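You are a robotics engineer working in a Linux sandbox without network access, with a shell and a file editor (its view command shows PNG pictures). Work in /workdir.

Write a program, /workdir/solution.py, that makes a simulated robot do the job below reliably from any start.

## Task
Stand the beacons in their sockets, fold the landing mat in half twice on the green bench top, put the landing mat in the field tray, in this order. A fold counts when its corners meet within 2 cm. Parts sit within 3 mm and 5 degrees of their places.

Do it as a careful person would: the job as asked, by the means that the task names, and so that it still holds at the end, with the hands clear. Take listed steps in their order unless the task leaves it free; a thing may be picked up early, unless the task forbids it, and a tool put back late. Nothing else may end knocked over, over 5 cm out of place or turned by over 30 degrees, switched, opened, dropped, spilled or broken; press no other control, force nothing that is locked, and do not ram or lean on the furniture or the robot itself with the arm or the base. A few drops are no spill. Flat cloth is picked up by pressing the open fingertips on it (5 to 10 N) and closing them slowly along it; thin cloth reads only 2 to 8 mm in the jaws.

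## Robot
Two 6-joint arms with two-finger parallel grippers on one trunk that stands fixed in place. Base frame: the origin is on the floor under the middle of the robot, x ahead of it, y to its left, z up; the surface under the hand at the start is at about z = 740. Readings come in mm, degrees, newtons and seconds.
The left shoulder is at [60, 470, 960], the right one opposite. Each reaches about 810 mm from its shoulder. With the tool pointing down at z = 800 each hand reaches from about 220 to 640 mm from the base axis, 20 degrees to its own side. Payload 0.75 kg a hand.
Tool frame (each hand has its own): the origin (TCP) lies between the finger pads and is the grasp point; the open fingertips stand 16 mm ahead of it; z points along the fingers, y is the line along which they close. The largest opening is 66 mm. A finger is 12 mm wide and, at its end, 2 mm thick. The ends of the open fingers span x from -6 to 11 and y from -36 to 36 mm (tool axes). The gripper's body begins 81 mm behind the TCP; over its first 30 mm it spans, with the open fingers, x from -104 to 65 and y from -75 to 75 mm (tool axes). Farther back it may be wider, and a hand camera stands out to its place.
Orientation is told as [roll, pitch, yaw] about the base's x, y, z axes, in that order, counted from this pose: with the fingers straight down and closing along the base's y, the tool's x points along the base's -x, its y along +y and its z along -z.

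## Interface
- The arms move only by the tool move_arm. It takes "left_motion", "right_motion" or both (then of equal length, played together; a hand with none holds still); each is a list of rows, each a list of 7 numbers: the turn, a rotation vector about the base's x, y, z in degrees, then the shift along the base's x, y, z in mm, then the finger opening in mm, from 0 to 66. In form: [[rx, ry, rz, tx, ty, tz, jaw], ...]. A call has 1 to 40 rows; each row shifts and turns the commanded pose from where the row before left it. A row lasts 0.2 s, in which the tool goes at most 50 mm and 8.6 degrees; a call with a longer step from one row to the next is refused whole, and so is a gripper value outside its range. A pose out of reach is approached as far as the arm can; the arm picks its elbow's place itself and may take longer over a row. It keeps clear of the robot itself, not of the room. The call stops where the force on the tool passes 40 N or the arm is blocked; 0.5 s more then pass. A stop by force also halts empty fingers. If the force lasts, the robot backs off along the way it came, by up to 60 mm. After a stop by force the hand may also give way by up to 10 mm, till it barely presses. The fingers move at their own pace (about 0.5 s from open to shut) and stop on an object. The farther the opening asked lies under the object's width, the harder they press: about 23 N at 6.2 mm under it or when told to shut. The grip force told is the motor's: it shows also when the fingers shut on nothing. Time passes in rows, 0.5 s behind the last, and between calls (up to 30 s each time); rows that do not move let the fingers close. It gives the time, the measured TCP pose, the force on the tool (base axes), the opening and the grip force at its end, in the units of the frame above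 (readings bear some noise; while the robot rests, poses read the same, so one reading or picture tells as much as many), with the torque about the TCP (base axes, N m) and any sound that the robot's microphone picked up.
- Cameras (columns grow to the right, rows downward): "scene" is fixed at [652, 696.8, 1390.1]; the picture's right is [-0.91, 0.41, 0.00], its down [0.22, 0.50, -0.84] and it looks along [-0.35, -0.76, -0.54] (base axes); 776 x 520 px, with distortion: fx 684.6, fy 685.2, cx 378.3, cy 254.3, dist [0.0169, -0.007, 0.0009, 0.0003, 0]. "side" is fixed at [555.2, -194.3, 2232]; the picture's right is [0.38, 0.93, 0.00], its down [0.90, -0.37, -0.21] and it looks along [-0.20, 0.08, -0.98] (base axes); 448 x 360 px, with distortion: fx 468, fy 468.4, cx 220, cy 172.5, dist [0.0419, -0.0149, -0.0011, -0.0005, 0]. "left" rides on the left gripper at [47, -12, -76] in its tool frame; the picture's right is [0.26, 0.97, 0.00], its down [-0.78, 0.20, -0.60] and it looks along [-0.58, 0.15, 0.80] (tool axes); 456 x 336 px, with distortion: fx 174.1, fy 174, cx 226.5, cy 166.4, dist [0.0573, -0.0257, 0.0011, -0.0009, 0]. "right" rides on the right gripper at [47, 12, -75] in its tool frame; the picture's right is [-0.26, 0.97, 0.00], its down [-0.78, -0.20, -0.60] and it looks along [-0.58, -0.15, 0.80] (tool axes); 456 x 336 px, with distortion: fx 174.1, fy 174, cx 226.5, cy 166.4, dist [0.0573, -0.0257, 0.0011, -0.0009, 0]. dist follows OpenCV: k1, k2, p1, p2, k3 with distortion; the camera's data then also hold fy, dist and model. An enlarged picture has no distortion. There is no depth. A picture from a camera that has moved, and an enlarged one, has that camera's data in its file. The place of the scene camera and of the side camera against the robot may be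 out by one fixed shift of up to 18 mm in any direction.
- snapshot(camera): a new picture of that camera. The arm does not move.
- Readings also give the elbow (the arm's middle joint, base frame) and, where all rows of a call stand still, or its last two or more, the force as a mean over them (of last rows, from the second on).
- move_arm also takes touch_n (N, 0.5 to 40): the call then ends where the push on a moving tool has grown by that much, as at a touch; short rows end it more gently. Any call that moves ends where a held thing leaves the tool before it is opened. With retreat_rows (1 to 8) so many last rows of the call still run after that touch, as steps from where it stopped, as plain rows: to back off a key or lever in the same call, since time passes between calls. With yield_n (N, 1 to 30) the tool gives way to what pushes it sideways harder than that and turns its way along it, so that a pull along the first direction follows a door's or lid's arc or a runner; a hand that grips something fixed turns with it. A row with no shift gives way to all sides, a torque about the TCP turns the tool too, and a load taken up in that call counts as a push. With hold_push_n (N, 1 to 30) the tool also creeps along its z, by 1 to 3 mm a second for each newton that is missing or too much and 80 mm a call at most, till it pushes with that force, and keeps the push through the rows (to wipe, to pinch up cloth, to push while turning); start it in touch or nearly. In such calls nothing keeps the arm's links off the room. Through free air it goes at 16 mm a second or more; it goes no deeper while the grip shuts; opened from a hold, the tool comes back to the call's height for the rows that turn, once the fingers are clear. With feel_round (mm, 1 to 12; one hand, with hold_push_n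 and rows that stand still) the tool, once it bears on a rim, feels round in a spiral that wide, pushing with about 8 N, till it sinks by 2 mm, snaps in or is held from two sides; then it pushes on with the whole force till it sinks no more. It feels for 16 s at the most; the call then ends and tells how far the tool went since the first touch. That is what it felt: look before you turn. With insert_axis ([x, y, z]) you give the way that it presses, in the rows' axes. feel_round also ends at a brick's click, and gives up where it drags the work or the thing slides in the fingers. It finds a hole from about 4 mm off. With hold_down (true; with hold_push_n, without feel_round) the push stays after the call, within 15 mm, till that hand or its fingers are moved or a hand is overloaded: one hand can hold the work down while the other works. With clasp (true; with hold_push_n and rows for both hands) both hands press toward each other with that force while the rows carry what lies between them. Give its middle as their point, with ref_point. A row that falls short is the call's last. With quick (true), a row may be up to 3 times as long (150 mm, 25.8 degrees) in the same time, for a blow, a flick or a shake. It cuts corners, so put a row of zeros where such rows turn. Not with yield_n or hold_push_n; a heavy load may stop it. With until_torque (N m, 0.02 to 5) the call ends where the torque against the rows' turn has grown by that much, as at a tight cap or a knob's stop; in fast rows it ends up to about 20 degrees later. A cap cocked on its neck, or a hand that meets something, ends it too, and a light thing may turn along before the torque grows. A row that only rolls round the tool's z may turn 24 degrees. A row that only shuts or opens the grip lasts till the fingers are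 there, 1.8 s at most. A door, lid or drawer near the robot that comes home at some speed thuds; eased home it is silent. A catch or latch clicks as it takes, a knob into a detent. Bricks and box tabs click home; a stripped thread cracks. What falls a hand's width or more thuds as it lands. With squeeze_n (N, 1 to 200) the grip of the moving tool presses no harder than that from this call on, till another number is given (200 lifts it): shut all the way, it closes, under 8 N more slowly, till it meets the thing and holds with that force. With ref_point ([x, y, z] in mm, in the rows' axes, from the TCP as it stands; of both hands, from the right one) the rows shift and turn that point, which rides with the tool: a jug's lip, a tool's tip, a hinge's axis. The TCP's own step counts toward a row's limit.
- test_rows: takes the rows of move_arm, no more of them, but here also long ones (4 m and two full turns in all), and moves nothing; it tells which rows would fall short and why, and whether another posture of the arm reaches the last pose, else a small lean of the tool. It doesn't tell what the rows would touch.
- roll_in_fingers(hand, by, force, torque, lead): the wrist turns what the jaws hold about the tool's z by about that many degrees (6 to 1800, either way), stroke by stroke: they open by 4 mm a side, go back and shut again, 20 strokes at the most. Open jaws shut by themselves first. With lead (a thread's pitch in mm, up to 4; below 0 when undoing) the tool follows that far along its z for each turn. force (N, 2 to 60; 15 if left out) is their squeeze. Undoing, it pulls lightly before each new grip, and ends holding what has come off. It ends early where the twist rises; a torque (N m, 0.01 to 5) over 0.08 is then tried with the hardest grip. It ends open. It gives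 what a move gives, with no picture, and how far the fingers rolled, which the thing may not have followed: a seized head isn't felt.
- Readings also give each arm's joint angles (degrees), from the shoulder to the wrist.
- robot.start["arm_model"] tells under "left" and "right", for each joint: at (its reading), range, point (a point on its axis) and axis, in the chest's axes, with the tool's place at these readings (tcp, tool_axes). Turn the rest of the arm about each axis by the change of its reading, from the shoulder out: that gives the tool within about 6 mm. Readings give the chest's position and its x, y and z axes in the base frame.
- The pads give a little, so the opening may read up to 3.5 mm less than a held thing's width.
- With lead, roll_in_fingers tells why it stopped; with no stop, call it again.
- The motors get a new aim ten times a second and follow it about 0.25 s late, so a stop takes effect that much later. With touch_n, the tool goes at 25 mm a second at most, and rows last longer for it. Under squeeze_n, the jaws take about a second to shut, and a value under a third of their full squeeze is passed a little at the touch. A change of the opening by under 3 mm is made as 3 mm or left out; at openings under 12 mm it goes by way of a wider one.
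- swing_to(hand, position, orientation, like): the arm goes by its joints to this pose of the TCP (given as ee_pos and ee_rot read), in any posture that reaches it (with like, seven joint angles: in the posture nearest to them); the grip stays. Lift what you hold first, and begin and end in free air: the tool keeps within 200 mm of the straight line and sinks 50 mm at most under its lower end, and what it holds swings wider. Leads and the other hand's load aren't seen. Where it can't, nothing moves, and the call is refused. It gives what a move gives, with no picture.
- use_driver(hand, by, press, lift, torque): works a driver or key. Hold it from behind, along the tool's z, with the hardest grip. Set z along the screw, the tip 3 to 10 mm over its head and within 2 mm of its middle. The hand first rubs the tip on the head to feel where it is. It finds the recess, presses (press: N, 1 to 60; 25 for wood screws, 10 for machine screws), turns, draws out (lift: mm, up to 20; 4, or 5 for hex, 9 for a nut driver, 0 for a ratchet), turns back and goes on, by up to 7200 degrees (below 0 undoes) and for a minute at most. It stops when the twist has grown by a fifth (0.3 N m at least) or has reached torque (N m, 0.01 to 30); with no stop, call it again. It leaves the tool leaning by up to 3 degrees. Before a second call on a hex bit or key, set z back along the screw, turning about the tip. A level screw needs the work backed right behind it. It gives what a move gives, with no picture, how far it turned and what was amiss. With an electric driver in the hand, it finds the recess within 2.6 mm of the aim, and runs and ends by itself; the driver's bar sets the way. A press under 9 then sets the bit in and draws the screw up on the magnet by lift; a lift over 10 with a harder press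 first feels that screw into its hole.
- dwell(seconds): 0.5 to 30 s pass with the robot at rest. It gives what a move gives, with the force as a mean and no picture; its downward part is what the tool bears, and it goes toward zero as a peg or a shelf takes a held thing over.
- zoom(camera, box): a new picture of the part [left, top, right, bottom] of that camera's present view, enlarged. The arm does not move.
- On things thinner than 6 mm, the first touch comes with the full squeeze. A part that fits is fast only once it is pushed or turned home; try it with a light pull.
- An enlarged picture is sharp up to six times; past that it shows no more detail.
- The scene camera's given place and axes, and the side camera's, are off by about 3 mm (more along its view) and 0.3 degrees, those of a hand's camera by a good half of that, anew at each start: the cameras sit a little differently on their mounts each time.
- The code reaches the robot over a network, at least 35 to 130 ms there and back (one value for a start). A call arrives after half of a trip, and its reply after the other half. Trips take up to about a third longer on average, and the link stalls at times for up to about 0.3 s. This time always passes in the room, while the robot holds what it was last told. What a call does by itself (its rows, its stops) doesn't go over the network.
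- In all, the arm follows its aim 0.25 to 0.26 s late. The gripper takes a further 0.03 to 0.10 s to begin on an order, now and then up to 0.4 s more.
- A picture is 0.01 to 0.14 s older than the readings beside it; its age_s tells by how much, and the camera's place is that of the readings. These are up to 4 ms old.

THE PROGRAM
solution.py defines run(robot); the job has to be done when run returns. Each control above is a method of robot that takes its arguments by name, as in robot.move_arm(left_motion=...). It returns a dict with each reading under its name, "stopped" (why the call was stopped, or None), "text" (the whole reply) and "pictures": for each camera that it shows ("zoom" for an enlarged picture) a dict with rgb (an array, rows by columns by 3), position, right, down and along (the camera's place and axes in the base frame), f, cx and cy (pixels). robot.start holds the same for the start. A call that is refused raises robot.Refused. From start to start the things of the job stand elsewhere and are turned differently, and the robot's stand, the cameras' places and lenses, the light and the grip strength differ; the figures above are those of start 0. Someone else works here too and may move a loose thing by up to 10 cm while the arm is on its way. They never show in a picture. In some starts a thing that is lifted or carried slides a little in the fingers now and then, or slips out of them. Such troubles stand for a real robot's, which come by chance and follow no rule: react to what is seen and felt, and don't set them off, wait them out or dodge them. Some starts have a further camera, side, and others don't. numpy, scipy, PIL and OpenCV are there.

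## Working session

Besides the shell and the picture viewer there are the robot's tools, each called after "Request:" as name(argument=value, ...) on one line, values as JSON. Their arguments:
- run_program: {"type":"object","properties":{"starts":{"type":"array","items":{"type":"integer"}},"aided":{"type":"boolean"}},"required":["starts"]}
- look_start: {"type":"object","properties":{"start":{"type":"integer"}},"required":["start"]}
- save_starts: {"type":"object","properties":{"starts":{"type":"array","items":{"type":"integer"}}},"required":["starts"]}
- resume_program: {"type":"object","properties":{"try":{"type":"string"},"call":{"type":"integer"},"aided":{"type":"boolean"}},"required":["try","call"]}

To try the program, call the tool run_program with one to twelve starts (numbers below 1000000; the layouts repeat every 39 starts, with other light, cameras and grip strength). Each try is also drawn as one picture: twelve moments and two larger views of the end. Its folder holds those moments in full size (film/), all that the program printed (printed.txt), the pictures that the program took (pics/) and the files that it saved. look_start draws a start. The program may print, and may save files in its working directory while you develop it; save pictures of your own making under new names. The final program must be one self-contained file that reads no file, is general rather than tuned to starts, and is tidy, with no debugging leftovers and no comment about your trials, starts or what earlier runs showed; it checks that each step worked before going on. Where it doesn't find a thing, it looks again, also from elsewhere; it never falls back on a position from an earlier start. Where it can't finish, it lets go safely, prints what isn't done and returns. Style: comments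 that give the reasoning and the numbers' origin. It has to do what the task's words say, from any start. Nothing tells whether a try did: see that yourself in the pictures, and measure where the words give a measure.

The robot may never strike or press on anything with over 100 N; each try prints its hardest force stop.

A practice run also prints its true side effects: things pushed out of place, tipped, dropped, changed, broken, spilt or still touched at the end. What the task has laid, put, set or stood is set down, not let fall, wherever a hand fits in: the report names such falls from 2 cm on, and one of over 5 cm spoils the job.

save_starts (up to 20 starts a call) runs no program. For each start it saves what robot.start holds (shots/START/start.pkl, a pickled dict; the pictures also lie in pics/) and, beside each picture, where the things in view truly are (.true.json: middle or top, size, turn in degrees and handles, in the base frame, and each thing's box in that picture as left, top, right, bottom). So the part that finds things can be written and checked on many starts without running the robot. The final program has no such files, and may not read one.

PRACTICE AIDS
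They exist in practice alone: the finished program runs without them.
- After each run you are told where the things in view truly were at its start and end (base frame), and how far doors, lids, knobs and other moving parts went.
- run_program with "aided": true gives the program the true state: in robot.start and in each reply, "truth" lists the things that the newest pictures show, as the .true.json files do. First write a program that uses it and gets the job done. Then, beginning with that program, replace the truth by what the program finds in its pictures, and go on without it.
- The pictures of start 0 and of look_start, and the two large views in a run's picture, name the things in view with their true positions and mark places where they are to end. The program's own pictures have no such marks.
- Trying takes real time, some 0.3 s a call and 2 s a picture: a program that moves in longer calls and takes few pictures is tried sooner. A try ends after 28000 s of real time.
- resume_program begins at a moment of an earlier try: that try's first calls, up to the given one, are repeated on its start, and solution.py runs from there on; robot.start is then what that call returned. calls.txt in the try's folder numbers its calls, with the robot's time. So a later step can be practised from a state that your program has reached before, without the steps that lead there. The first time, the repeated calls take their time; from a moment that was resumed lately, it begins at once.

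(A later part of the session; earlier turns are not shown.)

```bash
cd /workdir && cat src/05_dev.py && head -30 runs/029_start3/log.txt | cut -c1-150
```

```text
import pickle, os, time, re
DEV = dict(calls=0, n=0, truth=None, quiet=False)
def rnd(v, k=0):
    import numpy as np
    v = np.round(np.asarray(v, float), k)
    return (v.astype(int) if k == 0 else v).tolist()
def say(*a):
    with open('log.txt', 'a') as f: print(*a, file=f)
def log_move(rig, rows, options):
    r = rig.readings; out = []
    for h in rows:
        P = rig.pose(h); e = Rotation.from_matrix(P.R @ FINGERS_DOWN).as_euler('xyz', degrees=True)
        out.append(('%s %s %s F%s o%.1f g%.0f' % (h[0], rnd(P.p, 1), rnd(e, 1), rnd(r[h + '_force']), r[h + '_opening'], r[h + '_finger_force'])).replace(', ', ','))
    DEV['calls'] += 1
    n = len(next(iter(rows.values())))
    if r['clock'] - DEV.get('clock', 0) < 0.2 * n + 0.3 or 'short' in r['text'] or 'left the' in r['text']: say('  TEXT', n, 'rows:', ' / '.join(l for l in r['text'].splitlines() if not re.match(r'(left_|right_|chest|clock)', l))[:400])
    DEV['clock'] = r['clock']
    say(' %d t=%.0f' % (DEV['calls'], r['clock']), ' | '.join(out), ' '.join(k for k in options if k != 'insert_axis'), (r['stopped'] or '')[:110], r.get('sound') or '')
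def log_truth(reply):
    DEV['calls'] += 1
    t = reply.get('truth')
    if t:
        t = t['things'] if isinstance(t, dict) else t
        DEV['truth'] = t
        for m in t:
            if m['name'] == 'landing mat' and m['own_corners'] != DEV.get('mat'):
                DEV['mat'] = m['own_corners']; say('  TRUE mat', rnd(m['own_corners']), 'top', m['top_z'], 'open', m['lies_open'])
def log_fit(rig, side, view, marks, fit):
    say(('  fit d%d %s %s %s sd%s %d/%d' % (DEV['n'] + 1, side, rnd(fit.turn, 1), rnd(fit.shift), rnd(fit.spread[:3], 1) + rnd(fit.spread[3:]), fit.met.sum(), fit.in_sight.sum())).replace(', ', ','))
    im = view.rgb.copy(); uv = marks_in_picture(view, marks)[1]
    for (u, v), ok in zip(uv[fit.in_sight], fit.met[fit.in_sight]): cv2.circle(im, (int(round(u)), int(round(v))), 1, (0, 0, 255) if ok else (255, 0, 255), -1)
    save('fit_' + side, im)
def save(name, im):
    DEV['n'] += 1
    cv2.imwrite('d%03d_%s.png' % (DEV['n'], name), np.clip(im, 0, 255).astype(np.uint8)[..., ::-1])
def save_plan(name, plan, lines=(), dots=()):
    im = np.clip(plan.rgb, 0, 255).astype(np.uint8)
    for l in lines: cv2.polylines(im, [np.round(np.asarray(l) - plan.low).astype(np.int32)], False, (0, 255, 255), 1)
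    for d in dots: cv2.circle(im, tuple(int(x) for x in np.round(np.asarray(d)[:2] - plan.low)), 3, (255, 0, 255), -1)
    save(name, im.transpose(1, 0, 2)[::-1, ::-1])
def log_dome(view, foot, uv, offset):
    if norm(foot - view.eye) > 400: return
    say('  dome d%d' % (DEV['n'] + 1), rnd(foot, 1), 'n', len(offset), 'rms %.2f' % np.sqrt(np.mean(offset**2)))
    if DEV['quiet']: return
    im = cv2.resize(view.rgb, None, fx=2, fy=2, interpolation=cv2.INTER_CUBIC)
    cv2.polylines(im, [np.round(silhouette(view, foot + BEACON) * 2 + 0.5).astype(np.int32)], True, (0, 255, 255), 1)
    for u, v in uv: cv2.circle(im, (int(round(2 * u + .5)), int(round(2 * v + .5))), 1, (0, 0, 255), -1)
    save('dome', im)
def own():
    """True corners in the program's frame."""
    t = np.array(DEV['mat'], float); (y0, d0), (y1, d1) = DEV['frame']
    t[:, :2] += d0 + np.outer((t[:, 1] - y0) / (y1 - y0), d1 - d0); t[:, 2] -= 740
    return t
def set_frame(room, mat):
    ty = min((-445, -495, -545), key=lambda y: abs(y - room.tray.origin[1])); c0 = np.array(DEV['mat'][0][:2])
    seen = min((c.tip for c in mat.corners()), key=lambda p: np.linalg.norm(p - c0)); d0 = room.tray.origin - [273, ty]
    DEV['frame'] = (ty, d0), (c0[1], (seen - c0 + d0) / 2 if np.linalg.norm(seen - c0 - d0) < 14 else d0); say('frame', rnd(d0), rnd(seen - c0))
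def keep(tag, rig, views, **extra):
    DEV['k'] = DEV.get('k', 0) + 1
    d = dict(views=[{k: v for k, v in w.__dict__.items() if k not in ('smooth', 'masks', 'levels')} for w in views], own=own() if 'frame' in DEV and 'mat' in DEV else None,
             tips={s: rig.tips(s) for s in SIDES}, R={s: rig.pose(s).R for s in SIDES}, **extra)
    pickle.dump(d, open('k%02d_%s.pkl' % (DEV['k'], tag), 'wb'))
def spread(t): return max(np.linalg.norm(p - q) for p in t for q in t)
def opened(): return [m for m in DEV['truth'] if m['name'] == 'landing mat'][0]['lies_open']
def dev_state(rig, tag, low=None, high=None, hands=()):
    views = [rig.fixed_view(n, box(low, high)) for n in rig.fixed] if low is not None else []
    views += [rig.hand_view(s)[0] for s in hands]
    if not views: views = [rig.fixed_view(next(iter(rig.fixed)))]
    keep(tag, rig, views); t = own()
    say(tag, rnd(t), 'tips', rnd([rig.tips(s) - [0, 0, 740] for s in SIDES]), 'far %d' % norm(t[2] - t[3]), 'open', opened())
def report(tag):
    t = own(); say(tag, rnd(t - [*t[:, :2].mean(0), 0]), 'at', rnd(t[:, :2].mean(0)), 'spread', rnd(spread(t)), 'flat', rnd(spread(t[:, :2])), 'open', opened())
LAY = {0: [235, 317], 1: [301, 219], 2: [263, 219], 3: [249, 216], 4: [242, 228], 5: [283, 242], 6: [208, 274], 7: [300, 297], 8: [257, 231], 9: [269, 239], 10: [345, 335], 11: [281, 293], 12: [201, 255], 13: [211, 231], 14: [307, 235], 15: [272, 247], 16: [251, 296], 17: [324, 262], 18: [315, 384], 19: [282, 221], 20: [311, 267], 21: [257, 369], 22: [222, 349], 23: [212, 223], 24: [341, 282], 25: [266, 253], 26: [334, 302], 27: [250, 227], 28: [202, 240], 29: [334, 375], 30: [252, 274], 31: [259, 214], 32: [218, 221], 33: [268, 329], 34: [344, 340], 35: [261, 271], 36: [222, 293], 37: [350, 337], 38: [238, 198]}
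def which(robot):
    t = robot.start['truth']; t = t['things'] if isinstance(t, dict) else t
    c = np.array([m for m in t if m['name'] == 'landing mat'][0]['own_corners'])[0, :2]
    return min(LAY, key=lambda k: norm(c - LAY[k]))
def brief(rig, tag, side):
    rig.hand_view(side); t = own(); say('  ' + tag, rnd(t - [*rig.tips(side)[:2], 0]), 'tips', rnd(rig.tips(side) - [0, 0, 740]), 'spread', rnd(spread(t)))
VAR A fore 60.0 38
 1 t=4 l [236.6,624.7,1057.3] [-1.5,-0.3,-0.1] F[-3,-4,-5] o66.1 g0 | r [234.0,-620.1,1052.5] [0.5,-0.2,0.3] F[-3,3,-5] o66.1 g0   
  TRUE mat [[249, 216, 740], [343, -113, 740], [581, 135, 741], [598, 306, 740]] top 777.0 open 0.84
  fit d1 scene [0.1,0.1,-0.0] [5,3,4] sd[0.1,0.3,0.1,6,3,3] 493/545
  tray score 0.29
tray side [270.6, -452.2] 0.2
mat [[652, 73], [584, 302], [245, 213], [335, -121]] area 0.85 False
frame [-2, -7] [-4, -3]
beacons [[326, -98, 740], [400, -265, 740], [284, -210, 740]]
TAKE [400, -265, 740] 0 0
 9 t=8 r [395.4,-275.4,907.2] [-0.6,0.5,-0.1] F[-7,-4,-1] o58.0 g0   
  fit d3 right [3.1,-1.3,-2.9] [-1,-3,2] sd[0.3,0.2,0.2,2,2,1] 91/138
  lying? 0.00 0.40
  dome d4 [407.1, -262.7, 735.1] n 36 rms 0.85
 11 t=9 r [409.8,-259.9,820.6] [-0.1,-0.2,-0.4] F[-7,-5,2] o58.0 g0   
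 12 t=10 r [410.1,-259.5,819.7] [-0.2,-0.3,-0.1] F[4,3,1] o58.0 g0   
 13 t=11 r [405.0,-264.1,815.4] [-0.5,0.7,0.5] F[6,5,-2] o58.0 g0   
  fit d4 right [0.0,-0.1,-0.2] [-1,-1,0] sd[0.8,0.4,1.1,3,3,3] 25/34
  dome d5 [404.8, -261.9, 738.3] n 27 rms 0.22
 15 t=12 r [408.8,-261.4,787.4] [0.8,-1.0,-0.3] F[2,0,3] o58.0 g0   
 16 t=13 r [404.1,-261.7,775.6] [0.3,-0.5,0.1] F[1,0,2] o58.0 g0   
  fit d5 right [-0.1,-0.1,-0.1] [0,-1,0] sd[0.7,0.3,1.1,4,3,2] 23/30
  dome d6 [403.3, -262.0, 740.1] n 24 rms 0.38
 18 t=15 r [402.8,-262.7,774.9] [0.1,-0.3,-0.1] F[0,0,4] o34.6 g31   
SEAT [270.8, -524.2, 744.0]
 19 t=16 r [395.2,-267.6,799.1] [-1.0,1.7,-0.1] F[-1,-1,-5] o34.6 g31   
 20 t=17 r [394.7,-267.8,816.4] [-1.0,1.8,-0.1] F[-2,-1,-6] o34.6 g32   
 21 t=20 r [276.8,-518.0,832.0] [1.3,-0.8,0.4] F[8,-1,-4] o34.6 g32   
  fit d6 right [-1.7,-1.3,0.7] [-2,-5,2] sd[0.3,0.4,0.3,1,1,1] 129/138
  dome d7 [275.4, -520.5, 798.4] n 20 rms 0.50
```

```bash
cd /workdir && sed -n '/def fold_over/,$p' dev/old_60_028.py | head -130; for s in 1 17 3 6 7 20 11 14 16 19 24 33; do echo "== $s"; grep -E "^(VAR|FOLD1|FOLD2|F2|BEFORE|IN=|GAVE|PINCH|  aim)" runs/028_start$s/log.txt | sed 's/, /,/g' | cut -c1-170 | tail -n +4; done
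```

```text
    def fold_over(self, targets, insets, span):
        """Lay the held corners on `targets`, along an arc about the crease that is to form."""
        rig, radius = self.rig, (MAT - PLEAT) / 2

        def over(back, height):
            along = unit(targets["left"] - targets["right"])
            extra = max(0.0, norm(targets["left"] - targets["right"]) - sum(insets.values()) - span) / 2
            return {side: reaching(side, at_height(targets[side] - out * (insets[side] + extra) * along
                                                   + (back - DEV['beyond'][side]) * left_of(along), BENCH + height),
                                   tool_axes(heading_of(-out * along))) for side, out in OUTWARD.items()}

        def arc(angle):
            forward, height = (radius - 14) * way(angle)
            return over(radius - forward, height)

        for angles, reach in (((100, 80), 80), ((50,), 45)):
            self.move([arc(angle) for angle in angles], step=25.0)
            along = unit(targets["left"] - targets["right"])
            for side, out in OUTWARD.items():
                view = rig.hand_view(side)[0]
                tip = corner_near(view, targets[side], out * along - left_of(along), reach)
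                targets[side] = targets[side] if tip is None else tip
                say('AIM', side, tip is not None, rnd(targets[side]), 'nearest true', rnd(min(own()[:, :2] - targets[side], key=norm)))  #DEV
        self.move([arc(28), over(5, 32)], step=18.0)
        self.move([over(0, 17)])
        rig.settle(over(0, 9), within=2.5, degrees=2, tries=2)
        self.check(SIDES)
        DEV['tips'] = {s: rig.tips(s) for s in SIDES}; dev_state(rig, 'BEFORE', hands=['right']); say('  aim', rnd(list(targets.values())), 'insets', rnd(list(insets.values())))  #DEV
        rig.set_jaws(dict.fromkeys(SIDES, 10))
        back = at_height(left_of(unit(targets["left"] - targets["right"])), 0)
        rig.go({side: rig.pose(side).shifted(36 * back) for side in SIDES}, step=9.0)
        rig.rise(SIDES, 90, 20.0)
        return (targets["left"] + targets["right"]) / 2

    def fold_once(self):
        holds = self.take_near_edge()
        insets = {side: hold.inset for side, hold in holds.items()}
        span = MAT - sum(insets.values()) - 3
        self.spread(span)
        targets = {side: np.array([410.0, MIDLINE + 172 * out]) for side, out in OUTWARD.items()}
        return self.fold_over(targets, {side: inset + 1 for side, inset in insets.items()}, span + 3)

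    def fold_again(self, strip):
        rig = self.rig
        corners = sorted((c.tip for c in strip.corners()), key=lambda p: p[1])
        (crease, stack), (far_crease, target) = sorted(corners[:2], key=lambda p: p[0]), sorted(corners[2:], key=lambda p: p[0])
        lengthwise = unit(far_crease + target - crease - stack)
        across = -left_of(lengthwise)
        hold = Hold(stack, way(heading_of(across) + 8), way(heading_of(lengthwise) + 8), -11.0, jaws=DEV['jaws2'], outside=DEV['outside2'])
        rig.go({"right": hold.pose(130)}, step=48.0)
        DEV['down'] = True  #DEV
        hold = self.pincher.take({"right": hold})["right"]
        DEV['down'] = False; brief(rig, 'EASED', 'right')  #DEV

        # the left hand takes the crease
        grip = rig.tips("right")[:2]
        d = strip.outline - grip
        edge = grip + 12 * lengthwise + np.min(d[np.abs(d @ lengthwise - 12) < 3] @ across) * across
        heading = next((h for h in range(-70, -90, -4) if stand_clearance(Hold(edge, way(h), way(h + 90), 0.0, 38, 32.0).pose()) > 14), -90)
        other = Hold(edge, way(heading), way(heading + 90), 0.0, 38, 32.0, tilt=2.5, outside=6.0)

        def aside(point, left):
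            options = [tips_at(point, turn([roll, 0, 0]) @ tool_axes(heading_of(across), lean)) for roll in range(0, 44, 4) for lean in range(-36, 21, 4)]
            options.sort(key=lambda pose: pose.R[2, 2])
            return min(options, key=lambda pose: max(0, 20 - reach_to_spare("right", pose)) + max(0, 22 - gap_between(pose, left)))

        rig.go({"right": aside(at_height(grip, BENCH + 20), other.pose())})
        say('F2 left', rnd(edge), heading, 'gap', rnd(gap_between(rig.pose("right"), other.pose())), 'spare', rnd(reach_to_spare("left", other.pose())), 'stand', rnd(stand_clearance(other.pose())))  #DEV
        rig.follow({"left": [other.pose(150).shifted([40, 200, 0]), other.pose(90).shifted([0, 60, 0])]}, step=48.0)
        self.pincher.take({"left": other})
        dev_state(rig, 'HELD2', grip - [150, 60], grip + 80)  #DEV
        offset = at_height((rig.tips("left") - rig.tips("right"))[:2], 0)
        grip = rig.tips("right")[:2]

        def aim():
            return target + hold.inset * across + DEV['flop2'] * lengthwise

        def both(back, height):
            point = at_height(aim() - back * lengthwise + back / (2 * radius) * ((grip - aim()) @ across) * across, BENCH + height)
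            left = tips_at(point + offset, other.pose().R)
            return {"left": left, "right": aside(point, left)}

        radius = (aim() - grip) @ lengthwise / 2 - 12

        def arc(angle, slack=12):
            forward, height = (radius - slack) * way(angle)
            return both(radius - forward, height)

        for angles, reach in (((150, 120, 90), 60), ((50,), 40)):
            self.move([arc(angle) for angle in angles], step=20.0)
            view = rig.hand_view("right")[0]
            tip = corner_near(view, target, across + lengthwise, reach)
            target = target if tip is None else tip
            say('AIM2', tip is not None, rnd(target), 'true', rnd(own()), 'tips', rnd(rig.tips('right')), 'gap', rnd(gap_between(rig.pose('left'), rig.pose('right'))))  #DEV
        self.move([arc(28), both(5, 34)], step=18.0)
        self.move([both(0, 20)])
        rig.set_jaws({"left": 20})
        rig.follow({"left": [rig.pose("left").shifted(-60 * rig.pose("left").R[:, 2]), rig.pose("left").shifted([30, 150, 130])]}, step=20.0)
        rig.settle({"right": reaching("right", at_height(aim(), BENCH + 12), rig.pose("right").R)}, within=2.5, degrees=2, tries=3)
        self.check(["right"])
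        DEV['tips'] = {s: rig.tips(s) for s in SIDES}; c = rig.tips('right')[:2]; dev_state(rig, 'BEFORE2', c - 80, c + 60, hands=['right']); say('  aim', rnd(aim()), 'rel', rnd(own() - [*c, 0]))  #DEV
        rig.set_jaws({"right": 12})
        if DEV['back2']:
            rig.go({"right": rig.pose("right").shifted(at_height(-36 * lengthwise, 0))}, step=9.0)
        rig.rise(["right"], 90, 20.0)

    def squeeze(self, side, tip, inward, by, floor=BENCH):
        """With the outer finger on a corner that stands out, close the fingers by `by`."""
        rig, jaws = self.rig, 46.0
        ahead = way(heading_of(tip - SHOULDER[side][:2]))
        along = left_of(inward) * np.sign(left_of(inward) @ ahead)
        hold = Hold(tip + (jaws / 2 + 3) * inward, along, inward, 0.0, jaws=jaws, floor=floor, on_edge=False).within_reach(side)
        self.pincher.level(self.pincher.come_down({side: hold}))
        brief(rig, 'DOWN', side)  #DEV
        rest = max(jaws - by, 12.0)
        rig.play({side: [(np.zeros(3), np.zeros(3), jaw) for jaw in (*np.arange(jaws - 4, rest, -4), rest, rest, rest)]},
                 hold_push_n=PUSH, insert_axis=DOWN)
        brief(rig, 'SHUT %.0f' % rig.opening(side), side)  #DEV
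        rig.rise([side], 70, 20.0)
        self.room.forget_mat()

    # ---- into the tray

    def stow(self, packet):
        """Taken by its last crease, the packet trails with its layers in place."""
        rig, room = self.rig, self.room
        corners = sorted((c.tip for c in packet.corners()), key=lambda p: p[1])
        near, far = sorted(corners[:2], key=lambda p: p[0])
        along = way(np.clip(heading_of(far - near), -25, 25))
        inward = left_of(along)
== 1
  aim [[440,95],[425,-257]] insets [16,16]
FOLD1 err [-3,-4,12] [-4,-3,10] open 0.44
PINCH [('right',1.8,21.1,-8,[415,-222,756])]
F2 left [269,-208] -86 gap 21 spare 3 stand 18
PINCH [('left',1.8,21.0,1,[301,-208,756])]
BEFORE2 [[449,39,1],[450,35,8],[311,-37,22],[439,43,0]] tips [[361,209,138],[448,42,9]] far 152 open 0.16
  aim [448,44] rel [[1,-4,1],[2,-8,8],[-138,-80,22],[-9,0,0]]
F2 [[449,10,3],[455,17,5],[305,-37,19],[438,13,0]] tips [[238,621,301],[242,-617,324]] far 143 open 0.17
F2= [[37,9,3],[43,16,5],[-107,-38,19],[26,12,0]] at [411,0] spread 160 flat 159 open 0.17
F2 rel tips [[1,-33,3],[7,-26,5],[-144,-80,19],[-10,-30,0]]
GAVE UP fold 2
== 17
  aim [[436,113],[414,-243]] insets [15,13]
FOLD1 err [-7,-5,11] [-1,0,1] open 0.42
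PINCH [('right',1.8,22.4,-8,[400,-199,756])]
F2 left [277,-186] -82 gap 27 spare 23 stand 19
PINCH [('left',1.5,21.9,8,[294,-191,758])]
BEFORE2 [[444,58,19],[429,76,6],[330,7,16],[429,57,0]] tips [[332,265,138],[417,107,12]] far 112 open 0.18
  aim [417,107] rel [[27,-49,19],[12,-31,6],[-87,-100,16],[12,-50,0]]
F2 [[454,43,13],[431,43,6],[327,-2,19],[428,47,0]] tips [[239,621,297],[240,-613,326]] far 113 open 0.17
F2= [[44,10,13],[21,10,6],[-83,-35,19],[18,14,0]] at [410,32] spread 135 flat 135 open 0.17
F2 rel tips [[37,-64,13],[14,-64,6],[-90,-109,19],[11,-60,0]]
GAVE UP fold 2
== 3
  aim [[475,92],[442,-257]] insets [19,16]
FOLD1 err [7,-8,10] [6,0,9] open 0.47
PINCH [('right',1.8,19.7,-8,[432,-219,756])]
F2 left [288,-201] -74 gap 40 spare 9 stand 17
PINCH [('left',2.0,20.1,10,[319,-203,757])]
BEFORE2 [[458,35,0],[447,92,24],[444,95,19],[451,33,0]] tips [[355,258,135],[449,92,14]] far 64 open 0.18
  aim [448,91] rel [[9,-56,0],[-2,0,24],[-5,3,19],[2,-58,0]]
F2 [[459,27,1],[447,56,14],[448,57,6],[451,27,0]] tips [[242,625,299],[244,-612,324]] far 30 open 0.17
F2= [[8,-15,1],[-4,14,14],[-3,15,6],[0,-15,0]] at [451,42] spread 34 flat 32 open 0.17
F2 rel tips [[10,-64,1],[-2,-35,14],[-1,-34,6],[2,-64,0]]
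PINCH [('right',2.2,20.4,1,[368,-2,759])]
IN= [[7,-14,6],[8,37,18],[-2,23,10],[-14,-46,4]] at [498,-464] spread 86 flat 85 open 0.17
== 6
  aim [[404,89],[372,-255]] insets [19,15]
FOLD1 err [-13,-6,7] [-6,-5,5] open 0.39
PINCH [('right',1.9,19.1,-6,[361,-223,758])]
F2 left [232,-204] -90 gap 24 spare 16 stand -11
PINCH [('left',1.6,19.6,6,[263,-210,754])]
BEFORE2 [[380,46,8],[383,39,10],[332,-31,13],[392,45,0]] tips [[308,206,138],[379,44,13]] far 97 open 0.15
  aim [380,43] rel [[1,3,8],[4,-4,10],[-47,-74,13],[13,2,0]]
F2 [[379,47,2],[381,33,5],[336,-29,12],[393,45,0]] tips [[238,618,304],[241,-612,321]] far 94 open 0.15
F2= [[7,23,2],[9,9,5],[-36,-53,12],[21,21,0]] at [372,24] spread 94 flat 94 open 0.15
F2 rel tips [[0,4,2],[2,-10,5],[-43,-72,12],[14,2,0]]
GAVE UP fold 2
== 7
  aim [[432,95],[410,-250]] insets [15,16]
FOLD1 err [-6,10,6] [-1,3,7] open 0.41
PINCH [('right',1.9,19.9,-6,[395,-211,757])]
F2 left [263,-198] -90 gap 21 spare 12 stand 20
PINCH [('left',1.6,18.6,6,[302,-206,761])]
BEFORE2 [[438,45,6],[435,30,4],[307,-48,25],[430,31,0]] tips [[360,195,137],[429,43,17]] far 147 open 0.16
  aim [427,42] rel [[9,2,6],[6,-13,4],[-121,-91,25],[1,-12,0]]
F2 [[438,46,0],[434,22,1],[307,-48,25],[430,31,0]] tips [[236,622,304],[242,-615,325]] far 147 open 0.16
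F2= [[36,33,0],[32,9,1],[-95,-61,25],[28,18,0]] at [402,13] spread 163 flat 161 open 0.16
F2 rel tips [[9,3,0],[5,-21,1],[-121,-91,25],[1,-12,0]]
GAVE UP fold 2
== 20
  aim [[434,96],[414,-244]] insets [14,18]
FOLD1 err [1,-2,5] [-9,9,14] open 0.43
PINCH [('right',1.9,19.6,-9,[398,-211,759])]
F2 left [261,-194] -90 gap 23 spare 16 stand 18
PINCH [('left',1.9,20.2,8,[285,-202,760])]
BEFORE2 [[418,42,5],[408,92,26],[417,102,7],[417,32,0]] tips [[323,264,138],[412,103,11]] far 70 open 0.17
  aim [410,102] rel [[5,-61,5],[-5,-11,26],[4,-1,7],[4,-71,0]]
F2 [[418,39,5],[411,79,14],[418,96,1],[416,31,0]] tips [[241,620,300],[238,-616,328]] far 65 open 0.18
F2= [[2,-22,5],[-5,18,14],[2,35,1],[0,-30,0]] at [415,61] spread 65 flat 65 open 0.18
F2 rel tips [[5,-64,5],[-2,-24,14],[5,-7,1],[3,-72,0]]
PINCH [('right',1.9,19.9,3,[343,4,759])]
IN= [[-45,21,6],[-4,35,16],[24,20,9],[26,-75,4]] at [453,-438] spread 119 flat 119 open 0.15
== 11
  aim [[460,107],[439,-244]] insets [16,19]
FOLD1 err [14,1,0] [-8,7,10] open 0.45
PINCH [('right',1.9,19.2,-5,[430,-203,759])]
F2 left [287,-191] -74 gap 33 spare 18 stand 16
PINCH [('left',0.0,19.7,9,[315,-192,758])]
PINCH [('left',1.7,17.5,9,[309,-193,758])]
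BEFORE2 [[442,35,2],[430,98,7],[434,115,2],[429,22,0]] tips [[327,267,138],[432,106,5]] far 93 open 0.19
  aim [434,108] rel [[10,-71,2],[-2,-8,7],[2,9,2],[-3,-84,0]]
F2 [[439,30,2],[433,65,5],[439,77,0],[426,18,0]] tips [[240,619,296],[240,-616,327]] far 60 open 0.17
F2= [[5,-17,2],[-1,17,5],[5,29,0],[-8,-29,0]] at [434,48] spread 60 flat 60 open 0.17
F2 rel tips [[7,-76,2],[1,-41,5],[7,-29,0],[-6,-88,0]]
PINCH [('right',2.1,19.8,2,[358,15,756])]
IN= [[-1,-24,7],[1,35,22],[9,16,18],[-10,-28,4]] at [505,-459] spread 66 flat 64 open 0.17
== 14
  aim [[432,78],[388,-261]] insets [15,16]
FOLD1 err [-6,2,14] [-20,4,5] open 0.44
PINCH [('right',2.2,17.3,-7,[386,-219,757])]
F2 left [245,-200] -90 gap 23 spare 16 stand 2
PINCH [('left',1.9,17.4,6,[275,-207,758])]
BEFORE2 [[420,10,14],[396,81,5],[422,87,5],[419,2,0]] tips [[318,244,137],[403,83,11]] far 84 open 0.17
  aim [405,84] rel [[16,-73,14],[-7,-3,5],[19,3,5],[15,-81,0]]
F2 [[416,-9,13],[398,42,4],[426,49,0],[414,-12,0]] tips [[239,623,300],[240,-611,329]] far 62 open 0.16
F2= [[2,-27,13],[-15,25,4],[13,32,0],[0,-30,0]] at [413,18] spread 62 flat 62 open 0.16
F2 rel tips [[12,-92,13],[-6,-41,4],[22,-34,0],[10,-95,0]]
PINCH [('right',2.2,17.6,2,[308,-13,758])]
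IN= [[12,-17,5],[-28,41,19],[13,6,17],[4,-30,4]] at [473,-473] spread 78 flat 77 open 0.18
== 16
  aim [[426,99],[417,-248]] insets [19,16]
FOLD1 err [5,-4,12] [-8,14,27] open 0.41
PINCH [('right',2.1,18.6,-6,[409,-219,755])]
F2 left [279,-215] -78 gap 24 spare -2 stand 15
PINCH [('left',1.8,20.0,2,[315,-209,756])]
BEFORE2 [[430,2,11],[406,87,32],[410,102,9],[422,6,0]] tips [[324,260,138],[397,102,12]] far 96 open 0.18
  aim [398,102] rel [[33,-100,11],[9,-15,32],[13,0,9],[25,-96,0]]
F2 [[427,-12,11],[413,43,21],[415,62,0],[419,-3,0]] tips [[241,621,298],[241,-612,328]] far 64 open 0.17
F2= [[8,-34,11],[-5,20,21],[-3,39,0],[0,-25,0]] at [419,23] spread 75 flat 74 open 0.17
F2 rel tips [[30,-114,11],[16,-59,21],[18,-40,0],[22,-105,0]]
PINCH [('right',1.8,19.6,1,[301,-9,761])]
IN= [[5,2,4],[13,17,19],[7,11,5],[-24,-29,4]] at [475,-404] spread 61 flat 59 open 0.13
== 19
  aim [[450,105],[423,-256]] insets [15,18]
FOLD1 err [16,-1,7] [-2,7,2] open 0.46
PINCH [('right',1.8,22.9,-6,[404,-221,755])]
F2 left [278,-201] -82 gap 26 spare 10 stand 20
PINCH [('left',1.8,22.9,-2,[289,-197,755])]
BEFORE2 [[460,38,4],[439,86,15],[291,39,16],[438,41,0]] tips [[348,272,137],[440,98,8]] far 147 open 0.19
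  aim [441,99] rel [[20,-60,4],[0,-12,15],[-149,-59,16],[-2,-57,0]]
F2 [[460,38,4],[440,80,7],[291,39,15],[438,41,0]] tips [[237,622,299],[236,-630,293]] far 147 open 0.19
F2= [[53,-12,4],[33,31,7],[-116,-11,15],[31,-9,0]] at [407,50] spread 169 flat 169 open 0.19
F2 rel tips [[20,-60,4],[1,-18,7],[-149,-59,15],[-2,-57,0]]
GAVE UP fold 2
== 24
  aim [[438,101],[393,-251]] insets [15,15]
FOLD1 err [14,-2,5] [3,2,10] open 0.42
PINCH [('right',2.1,20.3,-5,[397,-207,756])]
F2 left [254,-184] -90 gap 20 spare 26 stand 11
PINCH [('left',1.8,18.9,7,[284,-193,758])]
BEFORE2 [[431,23,5],[421,90,3],[422,100,12],[414,28,0]] tips [[332,264,138],[423,102,10]] far 73 open 0.17
  aim [423,101] rel [[8,-78,5],[-2,-11,3],[-1,-1,12],[-9,-73,0]]
F2 [[431,24,6],[420,87,2],[422,99,10],[414,28,0]] tips [[238,621,300],[242,-615,331]] far 72 open 0.17
F2= [[9,-35,6],[-2,27,2],[0,39,10],[-8,-31,0]] at [422,60] spread 76 flat 76 open 0.17
F2 rel tips [[8,-77,6],[-3,-14,2],[-1,-2,10],[-9,-73,0]]
PINCH [('right',1.8,19.9,1,[324,15,761])]
IN= [[2,-13,7],[6,13,6],[1,24,6],[-9,-25,4]] at [491,-456] spread 50 flat 50 open 0.14
== 33
  aim [[452,92],[421,-253]] insets [15,19]
FOLD1 err [9,-4,9] [0,2,12] open 0.44
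PINCH [('right',1.9,18.3,-8,[415,-223,757])]
F2 left [272,-208] -82 gap 25 spare 5 stand 14
PINCH [('left',1.7,23.3,3,[305,-206,755])]
BEFORE2 [[446,20,9],[423,85,24],[429,92,12],[434,16,0]] tips [[342,259,137],[431,92,13]] far 77 open 0.17
  aim [430,92] rel [[15,-72,9],[-8,-7,24],[-2,0,12],[3,-76,0]]
F2 [[447,20,9],[429,83,31],[431,94,19],[434,16,0]] tips [[238,620,301],[236,-629,299]] far 80 open 0.18
F2= [[12,-33,9],[-6,30,31],[-4,41,19],[-1,-37,0]] at [435,53] spread 80 flat 78 open 0.18
F2 rel tips [[16,-72,9],[-2,-9,31],[0,2,19],[3,-76,0]]
GAVE UP fold 2
```

```bash
cd /workdir && cat dev/kv.py && ls runs/029_start3/ | head -80 && python3 dev/kv.py 4 480 0 $(for s in 1 17 3 6 7 20 11 14 16 19 24 33; do ls runs/029_start$s/k*_F1.pkl; done)
```

```text
#!/usr/bin/env python3
"""kv.py ncols width view_index pkl... -> view/a.png (view_index may be a comma list; pN = plan of view N)"""
import sys, pickle, cv2, numpy as np, os
exec(open('/workdir/dev/lib.py').read())
def load(f):
    d = pickle.load(open(f, 'rb')); vs = []
    for w in d['views']:
        v = View.__new__(View); v.__dict__.update(w); vs.append(v)
    d['views'] = vs; return d
if __name__ == '__main__':
    nc, w, idx = int(sys.argv[1]), int(sys.argv[2]), sys.argv[3].split(','); ims = []
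    for f in sys.argv[4:]:
        d = load(f)
        for i in idx:
            if i[0] == 'p':
                v = d['views'][int(i[1:])]; o = d['own'][:, :2]; c = (o.min(0) + o.max(0)) / 2; h = np.array([max(130, np.ptp(o[:, 0]) / 2 + 50), max(130, np.ptp(o[:, 1]) / 2 + 40)])
                if 'fold1' in f: c[0] += 70
                if 'fold2' in f or 'gath' in f or 'end' in f: c += [60, -60]
                P = Plan([v], c - h, c + h); im = np.clip(P.rgb, 0, 255).astype(np.uint8)
                for k, p in enumerate(o): cv2.circle(im, tuple(int(x) for x in p - P.low), 2, [(0, 0, 255), (0, 255, 255), (255, 0, 255), (255, 255, 0)][k], -1)
                im = np.ascontiguousarray(im.transpose(1, 0, 2)[::-1, ::-1])
            else: im = d['views'][int(i)].rgb
            im = cv2.resize(im[..., ::-1], (w, int(im.shape[0] * w / im.shape[1])), interpolation=cv2.INTER_AREA if w < im.shape[1] else cv2.INTER_CUBIC)
            cv2.putText(im, f.split('/')[-2].split('start')[-1] + ' ' + os.path.basename(f)[:-4], (3, 14), 0, 0.45, (0, 255, 255), 1); ims.append(im)
    H = max(i.shape[0] for i in ims); ims = [np.pad(i, ((0, H - i.shape[0]), (0, 0), (0, 0))) for i in ims]
    while len(ims) % nc: ims.append(np.zeros_like(ims[0]))
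    cv2.imwrite('/workdir/view/a.png', np.vstack([np.hstack(ims[r:r + nc]) for r in range(0, len(ims), nc)]))
calls.txt
d001_fit_scene.png
d002_mat.png
d003_fit_right.png
d004_fit_right.png
d005_fit_right.png
d006_fit_right.png
d007_fit_right.png
d008_fit_right.png
d009_fit_right.png
d010_fit_right.png
d011_fit_right.png
d012_fit_right.png
d013_fit_right.png
d014_fit_right.png
d015_fit_right.png
d016_fit_right.png
d017_fit_right.png
d018_fit_right.png
d019_fit_right.png
d020_fit_right.png
d021_fit_right.png
d022_fit_right.png
d023_fit_right.png
d024_fit_right.png
d025_fit_right.png
d026_fit_right.png
d027_mat.png
d028_fit_left.png
d029_corner.png
d030_fit_right.png
d031_corner.png
d032_fit_left.png
d033_edge.png
d034_fit_right.png
d035_edge.png
d036_corner.png
d037_corner.png
d038_corner.png
d039_corner.png
d040_mat.png
d041_fit_left.png
d042_fit_right.png
d043_fit_left.png
d044_fit_right.png
d045_mat.png
d046_fit_left.png
d047_fit_left.png
d048_mat.png
d049_fit_right.png
d050_fit_right.png
d051_mat.png
d052_fit_right.png
d053_edge.png
d054_fit_right.png
d055_edge.png
d056_mat.png
film
film.png
k01_LAID.pkl
k02_BEFORE.pkl
k03_F1.pkl
k04_LIFT2.pkl
k05_HANG2.pkl
k06_LAID2.pkl
k07_F2.pkl
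k08_S0.pkl
k09_S1.pkl
k10_SPINE.pkl
k11_IN.pkl
log.txt
pics
printed.txt
solution.py
```

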